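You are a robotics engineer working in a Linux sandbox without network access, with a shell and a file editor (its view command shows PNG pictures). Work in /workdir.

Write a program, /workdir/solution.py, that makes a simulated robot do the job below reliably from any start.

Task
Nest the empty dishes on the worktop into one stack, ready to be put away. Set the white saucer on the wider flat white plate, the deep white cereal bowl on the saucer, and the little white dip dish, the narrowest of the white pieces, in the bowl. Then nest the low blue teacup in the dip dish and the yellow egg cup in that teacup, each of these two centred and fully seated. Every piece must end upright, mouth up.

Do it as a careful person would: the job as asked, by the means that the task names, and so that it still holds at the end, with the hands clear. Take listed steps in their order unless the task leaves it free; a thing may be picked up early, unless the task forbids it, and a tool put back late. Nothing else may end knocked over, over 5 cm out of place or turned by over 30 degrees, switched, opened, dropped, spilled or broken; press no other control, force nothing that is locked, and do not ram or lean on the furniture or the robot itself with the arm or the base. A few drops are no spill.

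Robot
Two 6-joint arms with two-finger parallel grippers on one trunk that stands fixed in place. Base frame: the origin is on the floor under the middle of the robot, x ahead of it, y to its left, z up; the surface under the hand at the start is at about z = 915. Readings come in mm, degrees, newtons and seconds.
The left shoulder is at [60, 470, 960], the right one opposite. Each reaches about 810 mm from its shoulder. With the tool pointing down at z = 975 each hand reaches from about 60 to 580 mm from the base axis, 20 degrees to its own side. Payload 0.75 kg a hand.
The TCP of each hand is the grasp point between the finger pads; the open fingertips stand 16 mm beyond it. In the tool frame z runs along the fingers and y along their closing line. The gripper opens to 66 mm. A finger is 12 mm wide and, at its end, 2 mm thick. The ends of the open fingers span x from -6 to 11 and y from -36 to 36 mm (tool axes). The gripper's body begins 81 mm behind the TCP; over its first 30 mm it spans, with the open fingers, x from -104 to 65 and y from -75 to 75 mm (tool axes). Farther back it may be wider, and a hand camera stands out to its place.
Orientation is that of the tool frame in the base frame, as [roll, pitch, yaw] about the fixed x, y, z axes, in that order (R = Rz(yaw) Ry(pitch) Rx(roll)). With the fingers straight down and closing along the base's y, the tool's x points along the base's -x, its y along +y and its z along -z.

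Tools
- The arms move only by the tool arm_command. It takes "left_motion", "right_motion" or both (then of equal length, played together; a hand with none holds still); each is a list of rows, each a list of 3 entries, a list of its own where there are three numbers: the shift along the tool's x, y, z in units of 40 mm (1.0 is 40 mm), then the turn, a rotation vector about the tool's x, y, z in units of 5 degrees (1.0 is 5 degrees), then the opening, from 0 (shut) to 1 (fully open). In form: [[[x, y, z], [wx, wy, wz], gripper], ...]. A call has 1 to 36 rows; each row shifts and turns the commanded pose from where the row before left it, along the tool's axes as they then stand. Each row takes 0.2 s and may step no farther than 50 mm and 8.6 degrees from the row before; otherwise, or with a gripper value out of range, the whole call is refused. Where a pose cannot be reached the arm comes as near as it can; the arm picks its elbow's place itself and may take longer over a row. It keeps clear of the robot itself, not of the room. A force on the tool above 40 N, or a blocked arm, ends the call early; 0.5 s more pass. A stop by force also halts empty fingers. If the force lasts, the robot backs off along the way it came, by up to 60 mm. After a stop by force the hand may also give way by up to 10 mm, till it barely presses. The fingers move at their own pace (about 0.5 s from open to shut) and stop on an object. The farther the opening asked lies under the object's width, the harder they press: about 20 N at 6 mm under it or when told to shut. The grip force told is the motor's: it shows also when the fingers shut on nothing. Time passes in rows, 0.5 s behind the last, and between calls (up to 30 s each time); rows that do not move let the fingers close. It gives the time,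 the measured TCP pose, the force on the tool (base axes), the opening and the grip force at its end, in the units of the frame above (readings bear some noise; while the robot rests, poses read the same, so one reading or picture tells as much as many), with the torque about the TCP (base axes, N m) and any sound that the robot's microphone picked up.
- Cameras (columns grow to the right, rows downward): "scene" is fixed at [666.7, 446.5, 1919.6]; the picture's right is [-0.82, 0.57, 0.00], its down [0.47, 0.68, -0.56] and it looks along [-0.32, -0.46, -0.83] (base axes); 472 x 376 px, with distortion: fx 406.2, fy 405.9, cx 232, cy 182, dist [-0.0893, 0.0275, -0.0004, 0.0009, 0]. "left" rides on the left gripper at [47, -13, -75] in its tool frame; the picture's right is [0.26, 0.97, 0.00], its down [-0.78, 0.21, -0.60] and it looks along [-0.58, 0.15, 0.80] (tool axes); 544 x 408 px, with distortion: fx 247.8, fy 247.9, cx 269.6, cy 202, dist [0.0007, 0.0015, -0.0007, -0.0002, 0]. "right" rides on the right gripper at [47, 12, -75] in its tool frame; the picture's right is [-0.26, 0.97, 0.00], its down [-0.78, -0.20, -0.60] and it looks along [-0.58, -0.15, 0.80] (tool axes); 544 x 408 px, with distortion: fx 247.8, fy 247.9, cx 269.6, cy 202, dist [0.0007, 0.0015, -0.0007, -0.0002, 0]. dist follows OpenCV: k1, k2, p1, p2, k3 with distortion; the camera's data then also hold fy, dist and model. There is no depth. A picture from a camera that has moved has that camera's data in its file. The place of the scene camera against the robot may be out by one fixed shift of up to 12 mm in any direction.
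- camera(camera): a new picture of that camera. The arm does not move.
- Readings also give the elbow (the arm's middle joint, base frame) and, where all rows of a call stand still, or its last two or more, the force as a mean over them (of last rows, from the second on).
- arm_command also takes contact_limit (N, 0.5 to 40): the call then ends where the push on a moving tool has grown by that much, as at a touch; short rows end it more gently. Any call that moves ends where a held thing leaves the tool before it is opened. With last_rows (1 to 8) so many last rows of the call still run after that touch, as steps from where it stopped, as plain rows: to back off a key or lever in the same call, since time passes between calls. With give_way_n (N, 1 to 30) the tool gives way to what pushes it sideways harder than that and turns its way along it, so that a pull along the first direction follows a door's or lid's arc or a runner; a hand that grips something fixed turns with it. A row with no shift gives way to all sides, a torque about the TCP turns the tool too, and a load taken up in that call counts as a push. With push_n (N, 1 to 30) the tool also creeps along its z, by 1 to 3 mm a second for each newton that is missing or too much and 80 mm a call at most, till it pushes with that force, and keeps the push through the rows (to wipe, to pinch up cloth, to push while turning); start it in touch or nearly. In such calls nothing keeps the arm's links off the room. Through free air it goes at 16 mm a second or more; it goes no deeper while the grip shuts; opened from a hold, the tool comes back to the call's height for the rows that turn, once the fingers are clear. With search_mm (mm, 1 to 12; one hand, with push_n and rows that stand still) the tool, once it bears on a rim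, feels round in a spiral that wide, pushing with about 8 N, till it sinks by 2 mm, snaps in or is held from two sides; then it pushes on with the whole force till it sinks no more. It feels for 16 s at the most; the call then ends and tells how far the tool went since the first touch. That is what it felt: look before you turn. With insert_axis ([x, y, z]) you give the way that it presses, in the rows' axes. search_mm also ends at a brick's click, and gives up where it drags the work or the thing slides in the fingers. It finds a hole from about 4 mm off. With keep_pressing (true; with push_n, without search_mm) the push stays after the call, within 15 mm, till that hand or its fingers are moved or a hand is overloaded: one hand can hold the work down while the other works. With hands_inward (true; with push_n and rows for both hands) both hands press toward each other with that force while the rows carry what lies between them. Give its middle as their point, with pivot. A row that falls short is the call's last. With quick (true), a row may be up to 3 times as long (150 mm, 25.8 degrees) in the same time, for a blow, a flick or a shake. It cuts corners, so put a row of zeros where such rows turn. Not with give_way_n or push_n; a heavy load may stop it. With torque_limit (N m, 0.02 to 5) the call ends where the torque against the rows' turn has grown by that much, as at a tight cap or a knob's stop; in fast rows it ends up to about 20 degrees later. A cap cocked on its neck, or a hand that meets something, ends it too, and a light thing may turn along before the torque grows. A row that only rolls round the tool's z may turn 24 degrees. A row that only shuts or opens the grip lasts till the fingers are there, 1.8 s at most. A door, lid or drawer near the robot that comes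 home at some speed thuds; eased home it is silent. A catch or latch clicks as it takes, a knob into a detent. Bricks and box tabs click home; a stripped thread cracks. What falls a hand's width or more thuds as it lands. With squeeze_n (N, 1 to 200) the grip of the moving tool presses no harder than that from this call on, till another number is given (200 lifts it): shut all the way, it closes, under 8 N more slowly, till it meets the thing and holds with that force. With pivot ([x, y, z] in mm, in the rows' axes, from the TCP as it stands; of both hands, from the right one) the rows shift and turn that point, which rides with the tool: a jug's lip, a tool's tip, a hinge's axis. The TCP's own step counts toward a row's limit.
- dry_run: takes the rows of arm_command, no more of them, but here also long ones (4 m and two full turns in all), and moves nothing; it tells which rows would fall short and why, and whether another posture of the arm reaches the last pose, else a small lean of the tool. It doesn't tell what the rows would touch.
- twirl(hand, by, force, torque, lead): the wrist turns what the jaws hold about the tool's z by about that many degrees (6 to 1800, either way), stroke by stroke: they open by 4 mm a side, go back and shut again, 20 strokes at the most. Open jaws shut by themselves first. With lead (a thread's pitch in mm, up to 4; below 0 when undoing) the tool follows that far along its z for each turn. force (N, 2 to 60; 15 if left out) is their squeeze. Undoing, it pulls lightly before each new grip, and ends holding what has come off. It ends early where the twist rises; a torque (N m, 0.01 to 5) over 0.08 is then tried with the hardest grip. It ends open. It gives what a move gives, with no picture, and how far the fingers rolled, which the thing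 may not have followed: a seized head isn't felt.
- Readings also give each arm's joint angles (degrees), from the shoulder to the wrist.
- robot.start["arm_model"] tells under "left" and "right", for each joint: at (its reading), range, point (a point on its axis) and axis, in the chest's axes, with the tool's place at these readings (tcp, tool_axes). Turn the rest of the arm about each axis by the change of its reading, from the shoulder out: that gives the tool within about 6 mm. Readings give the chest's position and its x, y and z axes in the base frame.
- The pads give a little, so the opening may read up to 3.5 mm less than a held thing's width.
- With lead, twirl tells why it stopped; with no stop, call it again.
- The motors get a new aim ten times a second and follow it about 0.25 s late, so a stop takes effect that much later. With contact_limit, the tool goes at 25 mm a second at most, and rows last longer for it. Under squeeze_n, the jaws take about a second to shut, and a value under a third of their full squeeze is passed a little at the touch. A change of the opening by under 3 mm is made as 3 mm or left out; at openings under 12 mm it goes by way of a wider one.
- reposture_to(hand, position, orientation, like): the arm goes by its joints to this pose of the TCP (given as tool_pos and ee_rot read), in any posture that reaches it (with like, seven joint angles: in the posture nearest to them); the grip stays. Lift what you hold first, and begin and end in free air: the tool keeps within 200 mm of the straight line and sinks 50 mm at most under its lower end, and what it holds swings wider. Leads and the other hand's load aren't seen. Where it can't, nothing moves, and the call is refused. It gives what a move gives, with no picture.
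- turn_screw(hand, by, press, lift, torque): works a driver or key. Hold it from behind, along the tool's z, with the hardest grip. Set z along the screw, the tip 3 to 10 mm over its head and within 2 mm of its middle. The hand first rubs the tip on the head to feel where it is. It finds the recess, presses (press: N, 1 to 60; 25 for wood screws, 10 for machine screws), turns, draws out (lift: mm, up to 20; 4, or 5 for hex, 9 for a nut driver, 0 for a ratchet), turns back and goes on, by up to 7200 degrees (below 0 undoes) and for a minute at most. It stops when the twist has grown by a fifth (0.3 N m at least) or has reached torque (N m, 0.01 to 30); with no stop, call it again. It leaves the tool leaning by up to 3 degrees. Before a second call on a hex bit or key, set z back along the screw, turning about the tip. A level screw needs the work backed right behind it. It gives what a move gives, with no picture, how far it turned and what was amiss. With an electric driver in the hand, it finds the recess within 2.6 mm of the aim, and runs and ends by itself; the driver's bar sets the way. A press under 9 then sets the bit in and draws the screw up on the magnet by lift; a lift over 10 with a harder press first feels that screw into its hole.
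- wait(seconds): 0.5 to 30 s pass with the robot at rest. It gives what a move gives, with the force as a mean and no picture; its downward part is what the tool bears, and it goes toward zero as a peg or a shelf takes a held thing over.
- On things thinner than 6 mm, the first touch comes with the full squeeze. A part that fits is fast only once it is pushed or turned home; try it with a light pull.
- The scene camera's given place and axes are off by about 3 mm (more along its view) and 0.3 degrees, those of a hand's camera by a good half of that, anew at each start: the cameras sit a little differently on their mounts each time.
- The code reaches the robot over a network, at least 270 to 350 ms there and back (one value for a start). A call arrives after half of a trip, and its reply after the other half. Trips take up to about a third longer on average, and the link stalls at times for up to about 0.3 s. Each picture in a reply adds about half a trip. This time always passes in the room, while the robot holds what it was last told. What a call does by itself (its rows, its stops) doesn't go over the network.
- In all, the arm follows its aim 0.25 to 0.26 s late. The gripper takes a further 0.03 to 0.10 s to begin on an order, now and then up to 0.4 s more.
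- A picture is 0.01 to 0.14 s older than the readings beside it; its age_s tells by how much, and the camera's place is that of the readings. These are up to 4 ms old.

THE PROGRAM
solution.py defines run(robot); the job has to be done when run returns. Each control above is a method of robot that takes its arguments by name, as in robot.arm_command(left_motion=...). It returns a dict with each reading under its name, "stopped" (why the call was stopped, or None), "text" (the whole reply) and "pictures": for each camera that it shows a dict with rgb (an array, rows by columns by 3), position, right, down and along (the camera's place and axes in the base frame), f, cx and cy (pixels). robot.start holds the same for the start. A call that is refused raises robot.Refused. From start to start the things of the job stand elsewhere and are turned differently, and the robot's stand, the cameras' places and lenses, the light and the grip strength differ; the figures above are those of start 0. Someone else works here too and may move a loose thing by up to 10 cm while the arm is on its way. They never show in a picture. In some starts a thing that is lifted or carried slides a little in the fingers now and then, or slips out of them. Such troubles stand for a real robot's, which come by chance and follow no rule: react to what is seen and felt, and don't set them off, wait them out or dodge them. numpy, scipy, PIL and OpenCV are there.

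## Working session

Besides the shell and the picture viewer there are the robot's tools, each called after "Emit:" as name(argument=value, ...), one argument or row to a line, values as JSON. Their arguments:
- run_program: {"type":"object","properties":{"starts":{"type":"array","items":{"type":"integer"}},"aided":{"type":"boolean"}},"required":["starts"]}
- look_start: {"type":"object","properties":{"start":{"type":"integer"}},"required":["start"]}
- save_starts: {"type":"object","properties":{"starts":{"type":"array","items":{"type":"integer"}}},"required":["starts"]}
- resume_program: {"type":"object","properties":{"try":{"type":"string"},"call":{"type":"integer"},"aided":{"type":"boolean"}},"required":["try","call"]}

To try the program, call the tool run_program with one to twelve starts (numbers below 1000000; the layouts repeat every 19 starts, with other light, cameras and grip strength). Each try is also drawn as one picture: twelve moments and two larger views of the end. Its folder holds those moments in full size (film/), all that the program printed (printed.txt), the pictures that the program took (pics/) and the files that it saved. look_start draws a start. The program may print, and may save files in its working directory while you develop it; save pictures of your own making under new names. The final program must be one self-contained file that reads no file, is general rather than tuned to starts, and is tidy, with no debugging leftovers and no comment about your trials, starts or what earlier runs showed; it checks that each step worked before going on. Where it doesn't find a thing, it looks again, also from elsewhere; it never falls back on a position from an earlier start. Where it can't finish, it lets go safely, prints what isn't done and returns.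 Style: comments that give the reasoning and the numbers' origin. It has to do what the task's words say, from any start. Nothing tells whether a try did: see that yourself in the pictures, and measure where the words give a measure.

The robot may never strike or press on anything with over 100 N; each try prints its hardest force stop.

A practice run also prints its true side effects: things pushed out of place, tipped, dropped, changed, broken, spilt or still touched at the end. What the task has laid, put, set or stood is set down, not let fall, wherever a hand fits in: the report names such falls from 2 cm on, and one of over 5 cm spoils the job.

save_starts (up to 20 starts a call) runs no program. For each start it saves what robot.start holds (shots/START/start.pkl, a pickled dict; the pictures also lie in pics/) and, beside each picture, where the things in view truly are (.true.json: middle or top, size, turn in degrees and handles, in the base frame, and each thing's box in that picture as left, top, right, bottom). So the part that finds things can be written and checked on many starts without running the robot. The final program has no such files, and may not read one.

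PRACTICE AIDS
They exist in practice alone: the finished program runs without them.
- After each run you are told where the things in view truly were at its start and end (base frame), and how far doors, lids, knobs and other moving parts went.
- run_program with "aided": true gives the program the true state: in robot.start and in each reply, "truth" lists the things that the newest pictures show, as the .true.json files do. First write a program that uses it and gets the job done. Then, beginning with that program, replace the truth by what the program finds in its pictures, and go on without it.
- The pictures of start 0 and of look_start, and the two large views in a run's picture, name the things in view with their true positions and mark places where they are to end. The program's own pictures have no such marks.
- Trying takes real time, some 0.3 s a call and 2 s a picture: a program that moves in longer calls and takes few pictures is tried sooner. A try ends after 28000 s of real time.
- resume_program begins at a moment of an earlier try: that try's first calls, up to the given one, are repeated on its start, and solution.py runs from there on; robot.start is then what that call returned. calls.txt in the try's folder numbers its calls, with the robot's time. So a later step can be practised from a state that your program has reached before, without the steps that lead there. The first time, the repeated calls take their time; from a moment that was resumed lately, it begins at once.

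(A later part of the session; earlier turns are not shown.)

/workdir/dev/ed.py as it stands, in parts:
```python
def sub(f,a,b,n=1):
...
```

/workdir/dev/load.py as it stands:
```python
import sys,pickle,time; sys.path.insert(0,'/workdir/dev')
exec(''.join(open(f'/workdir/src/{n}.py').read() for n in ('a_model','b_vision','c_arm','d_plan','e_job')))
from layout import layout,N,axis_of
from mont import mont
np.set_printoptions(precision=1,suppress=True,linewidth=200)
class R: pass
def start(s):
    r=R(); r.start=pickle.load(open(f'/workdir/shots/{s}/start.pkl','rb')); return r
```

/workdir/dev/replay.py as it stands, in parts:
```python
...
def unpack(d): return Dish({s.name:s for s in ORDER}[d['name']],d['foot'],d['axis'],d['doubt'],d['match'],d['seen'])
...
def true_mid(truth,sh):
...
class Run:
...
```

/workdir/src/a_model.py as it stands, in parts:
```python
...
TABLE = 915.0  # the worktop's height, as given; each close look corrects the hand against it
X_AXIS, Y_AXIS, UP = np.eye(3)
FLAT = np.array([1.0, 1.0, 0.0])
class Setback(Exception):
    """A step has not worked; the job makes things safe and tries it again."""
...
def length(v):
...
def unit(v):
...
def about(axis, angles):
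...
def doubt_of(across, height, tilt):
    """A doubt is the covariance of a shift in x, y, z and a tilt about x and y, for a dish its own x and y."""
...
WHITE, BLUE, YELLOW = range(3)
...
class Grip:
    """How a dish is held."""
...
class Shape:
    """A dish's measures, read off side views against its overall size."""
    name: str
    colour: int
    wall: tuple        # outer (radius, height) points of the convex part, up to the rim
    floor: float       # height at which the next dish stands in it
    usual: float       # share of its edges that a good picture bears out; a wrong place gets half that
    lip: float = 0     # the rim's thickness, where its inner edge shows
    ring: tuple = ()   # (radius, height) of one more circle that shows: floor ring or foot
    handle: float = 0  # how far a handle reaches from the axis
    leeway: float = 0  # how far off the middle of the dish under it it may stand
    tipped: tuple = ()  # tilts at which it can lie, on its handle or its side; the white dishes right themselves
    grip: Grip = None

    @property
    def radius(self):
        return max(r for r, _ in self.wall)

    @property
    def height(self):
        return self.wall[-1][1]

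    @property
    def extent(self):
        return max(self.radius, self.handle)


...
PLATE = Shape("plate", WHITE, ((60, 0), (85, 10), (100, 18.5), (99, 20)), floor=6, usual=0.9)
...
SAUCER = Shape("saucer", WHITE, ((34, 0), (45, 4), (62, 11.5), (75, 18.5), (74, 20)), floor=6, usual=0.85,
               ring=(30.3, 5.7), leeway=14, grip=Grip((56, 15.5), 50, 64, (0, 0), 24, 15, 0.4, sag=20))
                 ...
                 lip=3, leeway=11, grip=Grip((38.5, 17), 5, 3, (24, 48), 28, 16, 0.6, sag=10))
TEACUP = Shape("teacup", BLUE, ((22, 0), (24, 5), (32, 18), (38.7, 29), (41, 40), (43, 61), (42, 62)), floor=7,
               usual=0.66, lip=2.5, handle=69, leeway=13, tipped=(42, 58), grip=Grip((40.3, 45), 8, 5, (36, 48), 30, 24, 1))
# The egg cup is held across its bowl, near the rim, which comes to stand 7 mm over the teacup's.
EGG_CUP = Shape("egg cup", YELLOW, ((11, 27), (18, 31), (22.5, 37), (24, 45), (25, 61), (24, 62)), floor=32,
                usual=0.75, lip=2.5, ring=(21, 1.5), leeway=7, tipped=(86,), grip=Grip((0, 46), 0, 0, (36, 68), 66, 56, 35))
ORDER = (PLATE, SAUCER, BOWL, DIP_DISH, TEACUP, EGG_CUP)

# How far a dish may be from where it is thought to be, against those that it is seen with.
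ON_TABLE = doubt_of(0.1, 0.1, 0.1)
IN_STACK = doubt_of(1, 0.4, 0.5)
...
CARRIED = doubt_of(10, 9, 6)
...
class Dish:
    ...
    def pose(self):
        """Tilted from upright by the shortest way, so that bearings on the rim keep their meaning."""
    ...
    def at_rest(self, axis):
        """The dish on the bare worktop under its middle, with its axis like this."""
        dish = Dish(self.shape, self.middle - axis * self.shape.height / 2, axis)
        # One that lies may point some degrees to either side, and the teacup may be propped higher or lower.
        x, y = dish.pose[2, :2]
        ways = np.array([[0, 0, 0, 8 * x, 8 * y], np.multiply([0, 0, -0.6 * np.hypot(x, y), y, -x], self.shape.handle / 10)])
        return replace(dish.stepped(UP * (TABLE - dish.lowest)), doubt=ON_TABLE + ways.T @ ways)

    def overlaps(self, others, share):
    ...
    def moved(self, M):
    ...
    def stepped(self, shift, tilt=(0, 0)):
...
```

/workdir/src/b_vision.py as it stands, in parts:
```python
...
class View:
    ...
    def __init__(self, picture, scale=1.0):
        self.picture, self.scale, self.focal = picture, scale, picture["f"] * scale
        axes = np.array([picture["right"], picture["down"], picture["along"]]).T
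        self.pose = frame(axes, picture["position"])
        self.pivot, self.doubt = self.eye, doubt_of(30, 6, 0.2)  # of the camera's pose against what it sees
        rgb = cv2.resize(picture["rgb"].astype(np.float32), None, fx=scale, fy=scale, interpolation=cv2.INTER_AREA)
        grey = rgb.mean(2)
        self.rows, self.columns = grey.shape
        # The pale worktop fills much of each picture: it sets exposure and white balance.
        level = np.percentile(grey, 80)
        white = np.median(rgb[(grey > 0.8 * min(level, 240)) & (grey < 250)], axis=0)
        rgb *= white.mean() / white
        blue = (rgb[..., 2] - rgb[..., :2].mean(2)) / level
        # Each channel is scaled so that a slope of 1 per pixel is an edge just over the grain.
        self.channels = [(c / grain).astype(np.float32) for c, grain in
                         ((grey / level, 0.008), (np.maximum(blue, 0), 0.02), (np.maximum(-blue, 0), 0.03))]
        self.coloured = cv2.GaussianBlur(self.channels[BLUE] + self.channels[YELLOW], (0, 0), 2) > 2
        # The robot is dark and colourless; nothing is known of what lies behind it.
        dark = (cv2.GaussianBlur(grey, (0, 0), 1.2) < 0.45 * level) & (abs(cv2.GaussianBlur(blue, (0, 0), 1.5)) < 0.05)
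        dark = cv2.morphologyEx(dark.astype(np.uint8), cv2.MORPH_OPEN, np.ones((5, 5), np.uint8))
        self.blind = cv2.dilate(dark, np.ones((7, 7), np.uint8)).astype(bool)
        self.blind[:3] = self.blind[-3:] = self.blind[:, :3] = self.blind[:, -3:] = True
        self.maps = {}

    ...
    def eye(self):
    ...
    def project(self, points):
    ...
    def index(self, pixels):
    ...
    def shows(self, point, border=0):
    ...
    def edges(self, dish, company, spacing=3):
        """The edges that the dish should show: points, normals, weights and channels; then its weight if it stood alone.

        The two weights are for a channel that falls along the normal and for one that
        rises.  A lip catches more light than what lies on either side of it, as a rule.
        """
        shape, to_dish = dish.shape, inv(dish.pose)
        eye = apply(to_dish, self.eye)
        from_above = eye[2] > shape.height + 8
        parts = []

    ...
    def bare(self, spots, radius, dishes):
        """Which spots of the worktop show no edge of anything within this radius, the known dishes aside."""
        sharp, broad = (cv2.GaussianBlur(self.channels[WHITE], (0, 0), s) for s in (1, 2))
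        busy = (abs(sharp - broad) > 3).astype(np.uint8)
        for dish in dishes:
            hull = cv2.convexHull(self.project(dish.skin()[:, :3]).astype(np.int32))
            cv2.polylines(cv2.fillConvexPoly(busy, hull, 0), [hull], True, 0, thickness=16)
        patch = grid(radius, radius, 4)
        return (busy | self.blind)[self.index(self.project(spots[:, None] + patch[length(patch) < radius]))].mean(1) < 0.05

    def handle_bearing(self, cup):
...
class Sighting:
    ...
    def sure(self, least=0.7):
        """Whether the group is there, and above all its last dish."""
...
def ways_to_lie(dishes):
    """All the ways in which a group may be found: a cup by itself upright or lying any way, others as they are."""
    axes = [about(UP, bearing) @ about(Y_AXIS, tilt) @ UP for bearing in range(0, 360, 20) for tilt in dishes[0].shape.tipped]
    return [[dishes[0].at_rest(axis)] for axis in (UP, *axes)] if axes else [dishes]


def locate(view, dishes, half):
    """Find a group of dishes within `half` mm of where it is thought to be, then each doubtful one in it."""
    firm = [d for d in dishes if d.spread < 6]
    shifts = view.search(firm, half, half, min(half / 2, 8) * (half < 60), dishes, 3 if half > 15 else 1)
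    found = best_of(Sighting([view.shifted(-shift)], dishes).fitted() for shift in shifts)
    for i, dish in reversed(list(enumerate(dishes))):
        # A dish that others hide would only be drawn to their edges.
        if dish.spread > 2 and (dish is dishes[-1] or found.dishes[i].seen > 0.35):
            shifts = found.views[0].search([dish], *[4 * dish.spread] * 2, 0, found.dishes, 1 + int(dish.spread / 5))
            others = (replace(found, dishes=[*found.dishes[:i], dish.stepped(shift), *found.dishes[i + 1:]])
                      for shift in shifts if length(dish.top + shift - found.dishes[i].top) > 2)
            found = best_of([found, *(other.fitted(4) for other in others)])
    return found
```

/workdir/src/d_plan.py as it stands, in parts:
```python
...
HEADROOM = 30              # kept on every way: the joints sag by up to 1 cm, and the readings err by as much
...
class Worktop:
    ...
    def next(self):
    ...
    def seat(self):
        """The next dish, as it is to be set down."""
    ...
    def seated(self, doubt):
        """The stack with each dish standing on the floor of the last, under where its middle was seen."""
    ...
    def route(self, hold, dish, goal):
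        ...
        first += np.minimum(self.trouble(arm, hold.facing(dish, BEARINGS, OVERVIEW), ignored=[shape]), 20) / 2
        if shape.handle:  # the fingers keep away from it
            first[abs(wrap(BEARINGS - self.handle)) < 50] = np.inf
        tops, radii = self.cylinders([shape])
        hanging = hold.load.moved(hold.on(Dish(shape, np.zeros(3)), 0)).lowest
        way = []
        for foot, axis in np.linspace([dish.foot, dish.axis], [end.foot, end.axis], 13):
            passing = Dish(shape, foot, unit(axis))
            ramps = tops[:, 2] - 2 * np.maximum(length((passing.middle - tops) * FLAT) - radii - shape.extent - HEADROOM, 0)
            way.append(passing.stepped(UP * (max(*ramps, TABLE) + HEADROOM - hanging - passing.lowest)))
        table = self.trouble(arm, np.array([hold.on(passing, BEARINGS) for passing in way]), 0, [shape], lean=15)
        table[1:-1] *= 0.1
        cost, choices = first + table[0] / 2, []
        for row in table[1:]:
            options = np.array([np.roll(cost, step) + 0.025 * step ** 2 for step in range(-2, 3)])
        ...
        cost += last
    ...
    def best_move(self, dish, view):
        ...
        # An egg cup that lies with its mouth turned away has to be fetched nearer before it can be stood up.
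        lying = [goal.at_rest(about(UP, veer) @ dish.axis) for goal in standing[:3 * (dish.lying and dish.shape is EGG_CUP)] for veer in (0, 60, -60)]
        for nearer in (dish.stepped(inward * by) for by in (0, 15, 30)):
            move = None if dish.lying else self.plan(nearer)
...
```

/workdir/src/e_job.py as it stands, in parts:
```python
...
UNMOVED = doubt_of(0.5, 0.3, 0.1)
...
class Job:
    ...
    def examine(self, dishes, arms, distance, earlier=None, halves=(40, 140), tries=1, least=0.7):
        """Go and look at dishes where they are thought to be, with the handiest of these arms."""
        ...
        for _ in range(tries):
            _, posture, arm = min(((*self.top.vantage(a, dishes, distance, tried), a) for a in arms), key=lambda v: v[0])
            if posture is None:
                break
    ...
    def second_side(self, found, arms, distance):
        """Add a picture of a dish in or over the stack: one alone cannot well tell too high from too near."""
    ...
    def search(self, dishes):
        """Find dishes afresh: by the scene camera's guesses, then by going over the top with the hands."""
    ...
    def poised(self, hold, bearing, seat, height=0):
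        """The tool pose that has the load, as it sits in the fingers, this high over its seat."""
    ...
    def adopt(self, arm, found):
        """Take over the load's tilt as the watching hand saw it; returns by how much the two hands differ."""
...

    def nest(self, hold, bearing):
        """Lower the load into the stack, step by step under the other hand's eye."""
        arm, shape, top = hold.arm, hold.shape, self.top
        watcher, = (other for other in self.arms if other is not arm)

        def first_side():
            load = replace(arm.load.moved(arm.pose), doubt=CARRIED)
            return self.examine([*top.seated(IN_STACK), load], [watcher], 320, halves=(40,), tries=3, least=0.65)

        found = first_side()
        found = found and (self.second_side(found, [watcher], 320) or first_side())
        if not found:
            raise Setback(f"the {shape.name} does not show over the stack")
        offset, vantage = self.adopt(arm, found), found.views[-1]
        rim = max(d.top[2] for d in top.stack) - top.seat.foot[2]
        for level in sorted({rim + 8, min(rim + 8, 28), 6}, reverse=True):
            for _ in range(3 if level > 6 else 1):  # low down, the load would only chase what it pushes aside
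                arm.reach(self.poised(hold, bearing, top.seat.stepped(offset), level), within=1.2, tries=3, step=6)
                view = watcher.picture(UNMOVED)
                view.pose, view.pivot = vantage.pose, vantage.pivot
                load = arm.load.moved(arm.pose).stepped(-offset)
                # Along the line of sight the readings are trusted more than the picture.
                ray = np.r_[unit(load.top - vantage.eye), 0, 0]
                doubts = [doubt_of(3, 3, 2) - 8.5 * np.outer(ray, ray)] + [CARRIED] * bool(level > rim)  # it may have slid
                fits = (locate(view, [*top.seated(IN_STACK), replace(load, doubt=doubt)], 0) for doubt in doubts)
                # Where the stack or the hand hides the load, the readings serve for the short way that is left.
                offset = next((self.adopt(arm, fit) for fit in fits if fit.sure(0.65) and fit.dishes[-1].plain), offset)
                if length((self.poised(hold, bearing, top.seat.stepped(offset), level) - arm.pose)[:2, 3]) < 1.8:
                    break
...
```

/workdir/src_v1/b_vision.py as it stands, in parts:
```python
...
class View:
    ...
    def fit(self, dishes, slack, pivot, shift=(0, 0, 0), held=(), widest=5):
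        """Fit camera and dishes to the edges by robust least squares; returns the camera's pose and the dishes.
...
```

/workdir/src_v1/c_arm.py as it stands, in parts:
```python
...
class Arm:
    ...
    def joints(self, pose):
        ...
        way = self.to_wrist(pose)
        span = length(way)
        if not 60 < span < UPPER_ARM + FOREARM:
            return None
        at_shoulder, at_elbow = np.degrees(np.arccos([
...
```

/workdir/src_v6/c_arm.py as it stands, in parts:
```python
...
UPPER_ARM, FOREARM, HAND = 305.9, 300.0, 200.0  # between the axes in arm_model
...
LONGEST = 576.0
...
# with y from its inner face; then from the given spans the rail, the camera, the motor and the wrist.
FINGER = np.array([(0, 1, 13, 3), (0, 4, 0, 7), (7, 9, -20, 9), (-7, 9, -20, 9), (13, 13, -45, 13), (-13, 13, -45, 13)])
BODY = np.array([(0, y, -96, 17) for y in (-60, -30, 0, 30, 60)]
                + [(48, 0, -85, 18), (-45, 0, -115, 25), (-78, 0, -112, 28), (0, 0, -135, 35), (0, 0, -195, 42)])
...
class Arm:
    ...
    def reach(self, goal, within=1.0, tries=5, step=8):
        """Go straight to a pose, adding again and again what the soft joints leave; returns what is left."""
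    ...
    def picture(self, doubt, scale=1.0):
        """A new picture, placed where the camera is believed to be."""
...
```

```bash
cd /workdir; cp -r src src_v7; cd dev; cat ed.py; cat > e1.py <<'E'
from ed import *
sub('E','''    def nest(self, hold, bearing):
        """Lower the load into the stack, step by step under the other hand's eye."""
        arm, shape, top = hold.arm, hold.shape, self.top
        watcher, = (other for other in self.arms if other is not arm)

        def first_side():
            load = replace(arm.load.moved(arm.pose), doubt=CARRIED)
            return self.examine([*top.seated(IN_STACK), load], [watcher], 320, halves=(40,), tries=3, least=0.65)

        found = first_side()
        found = found and (self.second_side(found, [watcher], 320) or first_side())
        if not found:
            raise Setback(f"the {shape.name} does not show over the stack")
        offset, vantage = self.adopt(arm, found), found.views[-1]
        rim = max(d.top[2] for d in top.stack) - top.seat.foot[2]
        for level in sorted({rim + 8, min(rim + 8, 28), 6}, reverse=True):
            for _ in range(3 if level > 6 else 1):  # low down, the load would only chase what it pushes aside
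                arm.reach(self.poised(hold, bearing, top.seat.stepped(offset), level), within=1.2, tries=3, step=6)
                view = watcher.picture(UNMOVED)
                view.pose, view.pivot = vantage.pose, vantage.pivot
                load = arm.load.moved(arm.pose).stepped(-offset)
                # Along the line of sight the readings are trusted more than the picture.
                ray = np.r_[unit(load.top - vantage.eye), 0, 0]
                doubts = [doubt_of(3, 3, 2) - 8.5 * np.outer(ray, ray)] + [CARRIED] * bool(level > rim)  # it may have slid
                fits = (locate(view, [*top.seated(IN_STACK), replace(load, doubt=doubt)], 0) for doubt in doubts)
                # Where the stack or the hand hides the load, the readings serve for the short way that is left.
                offset = next((self.adopt(arm, fit) for fit in fits if fit.sure(0.65) and fit.dishes[-1].plain), offset)
                if length(''','''    def size_up(self, load, watcher):
        """Measure a load against the stack from two sides, failing that from one."""
        def first_side():
            dishes = [*self.top.seated(IN_STACK), replace(load, doubt=CARRIED)]
            return self.examine(dishes, [watcher], 320, halves=(40,), tries=3, least=0.65)

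        found = first_side()
        found = found and (self.second_side(found, [watcher], 320) or first_side())
        if not found:
            raise Setback(f"the {load.shape.name} does not show over the stack")
        return found

    def watch(self, load, watcher, vantage):
        """Find a load again from where the watching hand stands; None if too little of it shows."""
        view = watcher.picture(UNMOVED)
        view.pose, view.pivot = vantage.pose, vantage.pivot
        # Along the line of sight the readings are trusted more than the picture: to 0.7 mm against 3.
        ray = np.r_[unit(load.top - vantage.eye), 0, 0]
        clear = load.lowest > max(d.top[2] for d in self.top.stack)  # in full view, it can be looked for more widely
        for doubt in (doubt_of(3, 3, 2) - 8.5 * np.outer(ray, ray), CARRIED)[:1 + clear]:
            found = locate(view, [*self.top.seated(IN_STACK), replace(load, doubt=doubt)], 0)
            if found.sure(0.65) and found.dishes[-1].plain:
                # Further off than the readings err on so short a way, it has slid: one picture cannot tell where to.
                return self.size_up(load, watcher) if length(found.dishes[-1].top - load.top) > 5.5 else found
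        return None

    def nest(self, hold, bearing):
        """Lower the load into the stack, step by step under the other hand's eye."""
        arm, shape, top = hold.arm, hold.shape, self.top
        watcher, = (other for other in self.arms if other is not arm)
        found = self.size_up(arm.load.moved(arm.pose), watcher)
        offset, vantage = self.adopt(arm, found), found.views[-1]
        rim = max(d.top[2] for d in top.stack) - top.seat.foot[2]
        for level in sorted({rim + 8, min(rim + 8, 28), 6}, reverse=True):
            for _ in range(3 if level > 6 else 1):  # low down, the load would only chase what it pushes aside
                arm.reach(self.poised(hold, bearing, top.seat.stepped(offset), level), within=1.2, tries=3, step=6)
                found = self.watch(arm.load.moved(arm.pose).stepped(-offset), watcher, vantage)
                if found:  # where the stack or the hand hides the load, the readings serve for the short way left
                    offset, vantage = self.adopt(arm, found), found.views[-1]
                if length(''')
sub('B','''        # A dish that others hide would only be drawn to their edges.
        if dish.spread > 2 and (dish is dishes[-1] or found.dishes[i].seen > 0.35):
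            shifts = found.views[0].search([dish], *[4 * dish.spread] * 2, 0, found.dishes, 1 + int(dish.spread / 5))
''','''        # The plate does not fit if the rest has been pushed along on it, which its floor allows for 3 cm.
        left_behind = dish.shape is PLATE and len(dishes) > 1 and found.dishes[i].match < 0.55
        spread = 8 if left_behind else dish.spread
        # A dish that others hide would only be drawn to their edges.
        if spread > 2 and (dish is dishes[-1] or found.dishes[i].seen > 0.35):
            shifts = found.views[0].search([dish], 4 * spread, 4 * spread, 0, found.dishes, 1 + int(spread / 5))
''')
E
python3 e1.py; cd ..; awk 'length>120{print FILENAME":"FNR": "length}' src/*.py
```

```text
def sub(f,a,b,n=1):
    f='/workdir/src/'+{'A':'a_model','B':'b_vision','C':'c_arm','D':'d_plan','E':'e_job'}[f]+'.py'
    s=open(f).read(); assert s.count(a)==n,(f,a,s.count(a)); open(f,'w').write(s.replace(a,b))
src/a_model.py:169: 124
src/a_model.py:172: 124
src/a_model.py:244: 125
src/b_vision.py:113: 121
src/b_vision.py:242: 123
src/b_vision.py:333: 126
src/c_arm.py:21: 122
src/c_arm.py:121: 121
src/d_plan.py:239: 124
src/d_plan.py:299: 150
src/e_job.py:53: 121
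```

```bash
cd /workdir/dev; cat > e2.py <<'E'
from ed import *
sub('A','''TEACUP = Shape("teacup", BLUE, ((22, 0), (24, 5), (32, 18), (38.7, 29), (41, 40), (43, 61), (42, 62)), floor=7,
               usual=0.66, lip=2.5, handle=69, leeway=13, tipped=(42, 58), grip=Grip((40.3, 45), 8, 5, (36, 48), 30, 24, 1))
''','''# Knocked over, the teacup rests on its handle or, flatter, on the lower part of its wall.
TEACUP = Shape("teacup", BLUE, ((22, 0), (24, 5), (32, 18), (38.7, 29), (41, 40), (43, 61), (42, 62)), floor=7,
               usual=0.66, lip=2.5, handle=69, leeway=13, tipped=(42, 58),
               grip=Grip((40.3, 45), 8, 5, (36, 48), 30, 24, 1))
''')
sub('A','''                usual=0.75, lip=2.5, ring=(21, 1.5), leeway=7, tipped=(86,), grip=Grip((0, 46), 0, 0, (36, 68), 66, 56, 35))
''','''                usual=0.75, lip=2.5, ring=(21, 1.5), leeway=7, tipped=(86,),
                grip=Grip((0, 46), 0, 0, (36, 68), 66, 56, 35))
''')
sub('A','''    tipped: tuple = ()  # tilts at which it can lie, on its handle or its side; the white dishes right themselves
''','''    tipped: tuple = () # tilts at which it can lie; the white dishes right themselves
'''.replace('() #','()  #'))
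sub('A','''        # One that lies may point some degrees to either side, and the teacup may be propped higher or lower.
        x, y = dish.pose[2, :2]
        ways = np.array([[0, 0, 0, 8 * x, 8 * y], np.multiply([0, 0, -0.6 * np.hypot(x, y), y, -x], self.shape.handle / 10)])
        return replace(dish.stepped(UP * (TABLE - dish.lowest)), doubt=ON_TABLE + ways.T @ ways)
''','''        # One that lies may point 8 degrees to either side, half the step of the search.  The teacup's handle
        # may also prop it 7 degrees steeper or flatter, and each degree takes its rim 0.6 mm up or down.
        x, y = dish.pose[2, :2]
        veer = 8 * np.array([0, 0, 0, x, y])
        prop = 7 * np.array([0, 0, -0.6 * np.hypot(x, y), y, -x]) * bool(self.shape.handle)
        doubt = ON_TABLE + np.outer(veer, veer) + np.outer(prop, prop)
        return replace(dish.stepped(UP * (TABLE - dish.lowest)), doubt=doubt)
''')
sub('B','''        """The edges that the dish should show: points, normals, weights and channels; then its weight if it stood alone.
''','''        """The edges that the dish should show: points, normals, weights, channels; then its weight if it stood alone.
''')
sub('B','''        return (busy | self.blind)[self.index(self.project(spots[:, None] + patch[length(patch) < radius]))].mean(1) < 0.05
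''','''        at = self.index(self.project(spots[:, None] + patch[length(patch) < radius]))
        return (busy | self.blind)[at].mean(1) < 0.05
''')
sub('B','''    axes = [about(UP, bearing) @ about(Y_AXIS, tilt) @ UP for bearing in range(0, 360, 20) for tilt in dishes[0].shape.tipped]
''','''    axes = [about(UP, bearing) @ about(Y_AXIS, tilt) @ UP
            for bearing, tilt in product(range(0, 360, 20), dishes[0].shape.tipped)]
''')
sub('B','''        self.coloured = cv2.GaussianBlur(self.channels[BLUE] + self.channels[YELLOW], (0, 0), 2) > 2
''','''        # Twice the grain is taken for true colour; the blur spreads it over the pale lip of a cup.
        self.coloured = cv2.GaussianBlur(self.channels[BLUE] + self.channels[YELLOW], (0, 0), 2) > 2
''')
sub('C','''FINGER = np.array([(0, 1, 13, 3), (0, 4, 0, 7), (7, 9, -20, 9), (-7, 9, -20, 9), (13, 13, -45, 13), (-13, 13, -45, 13)])
''','''FINGER = np.array([(0, 1, 13, 3), (0, 4, 0, 7), (7, 9, -20, 9), (-7, 9, -20, 9), (13, 13, -45, 13), (-13, 13, -45, 13)])
''')
sub('D','''        lying = [goal.at_rest(about(UP, veer) @ dish.axis) for goal in standing[:3 * (dish.lying and dish.shape is EGG_CUP)] for veer in (0, 60, -60)]
''','''        veers = (0, 60, -60) if dish.lying and dish.shape is EGG_CUP else ()
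        lying = [goal.at_rest(about(UP, veer) @ dish.axis) for goal, veer in product(standing[:3], veers)]
''')
sub('D','''            ramps = tops[:, 2] - 2 * np.maximum(length((passing.middle - tops) * FLAT) - radii - shape.extent - HEADROOM, 0)
            way.append(''','''            beside = length((passing.middle - tops) * FLAT) - radii - shape.extent - HEADROOM
            ramps = tops[:, 2] - 2 * np.maximum(beside, 0)
            way.append(''')
sub('E','''            _, posture, arm = min(((*self.top.vantage(a, dishes, distance, tried), a) for a in arms), key=lambda v: v[0])
''','''            options = [(*self.top.vantage(arm, dishes, distance, tried), arm) for arm in arms]
            _, posture, arm = min(options, key=lambda option: option[0])
''')
E
python3 e2.py; cd ..; awk 'length>120{print FILENAME":"FNR": "length": "$0}' src/*.py; sed -n 118,132p src/a_model.py
```

```text
src/c_arm.py:21: 122: OFFSETS = np.diag([1.5, 1.5, 1.5, 2.5, 1.5, 2.5]) ** 2  # covariance of the joints' errors: the told 2 to 6 degrees in all
src/c_arm.py:121: 121:         cosines = (length(way) ** 2 + HAND ** 2 - LONGEST ** 2) / (2 * HAND * length(way)), (unit(way) * fingers).sum(-1)
    tips: tuple      # (radius, height) of the point between the fingertips, in the dish's cross-section
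    lean: float      # of the fingers, outward from the vertical
    slope: float     # of their way in and out, likewise
    pitch: tuple     # most turn about the closing line: within the stack, and on the bare worktop
    approach: float  # opening on the way in
    release: float   # opening that frees the dish within the stack
    least: float     # a narrower grip has lost the dish
    sag: float = 0   # by which the dish hangs where the fingers cannot lie along its wall


@dataclass(frozen=True, eq=False)
class Shape:
    """A dish's measures, read off side views against its overall size."""
    name: str
    colour: int
```

```bash
cd /workdir/dev; cat > e3.py <<'E'
from ed import *
sub('C','''OFFSETS = np.diag([1.5, 1.5, 1.5, 2.5, 1.5, 2.5]) ** 2  # covariance of the joints' errors: the told 2 to 6 degrees in all
''','''OFFSETS = np.diag([1.5, 1.5, 1.5, 2.5, 1.5, 2.5]) ** 2  # covariance of the joints' errors: the told 2 to 6 degrees
''')
sub('C','''        cosines = (length(way) ** 2 + HAND ** 2 - LONGEST ** 2) / (2 * HAND * length(way)), (unit(way) * fingers).sum(-1)
''','''        span = length(way)
        cosines = (span ** 2 + HAND ** 2 - LONGEST ** 2) / (2 * HAND * span), (unit(way) * fingers).sum(-1)
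''')
sub('A','''    floor: float       # height at which the next dish stands in it
    usual: float       # share of its edges that a good picture bears out; a wrong place gets half that
    lip: float = 0     # the rim's thickness, where its inner edge shows
    ring: tuple = ()   # (radius, height) of one more circle that shows: floor ring or foot
    handle: float = 0  # how far a handle reaches from the axis
    leeway: float = 0  # how far off the middle of the dish under it it may stand
''','''    floor: float        # height at which the next dish stands in it
    usual: float        # share of its edges that a good picture bears out; a wrong place gets half that
    lip: float = 0      # the rim's thickness, where its inner edge shows
    ring: tuple = ()    # (radius, height) of one more circle that shows: floor ring or foot
    handle: float = 0   # how far a handle reaches from the axis
    leeway: float = 0   # how far off the middle of the dish under it it may stand
''')
sub('A','''    wall: tuple        # outer''','''    wall: tuple         # outer''')
E
python3 e3.py; cat > tplate.py <<'E'
from replay import *
import glob
def redo(R,e):
    view=R.view(e['given'][0]); g=[unpack(d) for d in e['given'][1]]
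    t=time.time(); f=locate(view,g,e['half']); t=time.time()-t
    old=[unpack(d) for d in e['found']]
    tr=true_mid(e['truth'],SAUCER)-true_mid(e['truth'],PLATE)
    print(R.name,e['n'],e['tag'],'old',(old[1].middle-old[0].middle)[:2],'%.2f'%old[0].match,'new',(f.dishes[1].middle-f.dishes[0].middle)[:2],'%.2f'%f.dishes[0].match,'true',tr[:2],'last',(f.dishes[-1].top-old[-1].top),'%.1fs'%t)
for r in sorted(glob.glob('/workdir/runs/*/log.pkl')):
    name=r.split('/')[-2]
    if int(name[:3])<20: continue
    R=Run(name)
    for e in R.log:
        if e['given'] and len(e['found'])>1 and e['tag']!='glance' and e['found'][0]['match']<0.55 and e['found'][0]['seen']>0.35: redo(R,e)
E
python3 tplate.py
```

```text
020_start77 176 exam old [ 3.4 -2.2] 0.50 new [4.3 1.5] 0.91 true [5. 2.] last [-1.1  0.2  0.4] 1.0s
020_start81 47 watch old [-1.6  3.7] 0.50 new [0.9 5.9] 0.77 true [0. 7.] last [ 0.2 -0.1 -0.3] 0.2s
020_start91 50 watch old [-1.8  3.5] 0.52 new [0.3 5.8] 0.74 true [2. 6.] last [-0.2 -0.1 -0.4] 0.1s
020_start93 48 watch old [-8.1  0. ] 0.53 new [-4.9  2.4] 0.79 true [-3.  4.] last [ 0.3 -0.5 -0.1] 0.2s
020_start93 51 watch old [-8.6 -1.4] 0.44 new [-2.7  1.8] 0.73 true [-2.  4.] last [-0.   0.2  0.1] 0.2s
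022_start108 166 watch old [ 1.1 -2.8] 0.54 new [ 1.6 -0. ] 0.91 true [3. 0.] last [ 0.3 -0.1  0.1] 0.5s
022_start110 113 watch old [1.5 1.2] 0.52 new [ 3.3 -1.1] 0.85 true [ 3. -1.] last [-0.  -0.2 -0.6] 0.2s
022_start110 115 watch old [0.7 1.9] 0.50 new [-56.5  22. ] 0.10 true [ 3. -1.] last [ 0.2 -0.1 -0.3] 0.2s
022_start113 95 watch old [ 0.7 -0.4] 0.45 new [7.6 4.2] 0.65 true [2. 0.] last [ 0.2  0.  -0.1] 0.3s
022_start113 99 watch old [ 1.4 -0.5] 0.36 new [11.2  6.7] 0.58 true [2. 0.] last [-0.1  0.1 -0.2] 0.3s
022_start113 132 watch old [-1.2  0.2] 0.50 new [1.5 2.8] 0.83 true [1. 2.] last [0.3 0.  0.3] 0.3s
022_start113 135 watch old [-1.9 -0.9] 0.46 new [2.9 3.4] 0.71 true [1. 2.] last [-0.  -0.1 -0.3] 0.2s
022_start113 138 watch old [-2.7 -2.1] 0.50 new [2.2 2.5] 0.85 true [1. 2.] last [ 0.  -0.  -0.2] 0.3s
022_start113 164 exam old [-1.5  0.6] 0.54 new [4.4 0.4] 0.73 true [1. 2.] last [ 2.6 -1.8  0.7] 0.7s
022_start113 215 watch old [1.4 1.9] 0.45 new [-32.5 -48. ] 0.12 true [1. 2.] last [0.  0.1 0. ] 0.3s
022_start113 219 watch old [1.2 1.8] 0.49 new [9.1 6.9] 0.58 true [1. 2.] last [-0.1  0.2  0. ] 0.3s
022_start113 295 watch old [1.5 2.3] 0.46 new [4.9 5.4] 0.70 true [2. 3.] last [-0.   0.4  0.5] 0.6s
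022_start113 295 watch old [1.5 2.3] 0.46 new [4.9 5.4] 0.71 true [2. 3.] last [ 0.3  0.4 -0. ] 0.9s
022_start113 298 watch old [1.9 2.6] 0.31 new [8.3 8.9] 0.69 true [2. 3.] last [-0.7  0.5 -0. ] 0.6s
022_start113 300 watch old [1.8 2.6] 0.33 new [8.3 8.8] 0.62 true [2. 3.] last [0.2 0.1 0.2] 0.5s
027_start66 126 exam old [-2.7 17.5] 0.32 new [-30.7 -25.2] 0.27 true [-2. 29.] last [-0.1  0.2 -0.1] 1.5s
027_start66 128 exam old [-2.  18.1] 0.23 new [-45.8  29.7] 0.59 true [-2. 29.] last [ 0.9 -0.7 -0.6] 0.8s
027_start66 170 exam old [-1.5 17.9] 0.49 new [-11.4  27.8] 0.37 true [-2. 29.] last [ 0.5 -0.4  0.8] 1.1s
027_start66 172 exam old [-1.8 17.7] 0.39 new [-64.7  12.3] 0.22 true [-2. 29.] last [ 0.3 -0.5 -0.2] 0.9s
027_start66 176 watch old [-1.9 18.2] 0.40 new [-2.  26.6] 0.57 true [-2. 29.] last [ 0.   0.2 -0. ] 0.5s
027_start66 179 watch old [-1.7 18.6] 0.38 new [-1.8 27.1] 0.63 true [-2. 29.] last [ 0.  -0.   0.1] 0.5s
027_start66 183 watch old [-1.6 18.5] 0.37 new [-1.7 26.9] 0.64 true [-2. 29.] last [-0.1 -0.3 -0.1] 0.5s
027_start66 186 watch old [-1.4 18.3] 0.29 new [-1.3 24.1] 0.47 true [-2. 29.] last [0. 0. 0.] 0.6s
027_start66 194 exam old [-2.4 17.9] 0.31 new [-1.  27.2] 0.86 true [-2. 29.] last [-0.2  0.5 -0.6] 1.0s
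027_start66 196 exam old [-1.7 18.7] 0.23 new [-51.6  32.9] 0.00 true [-2. 29.] last [ 0.6 -0.5 -0.6] 1.0s
```

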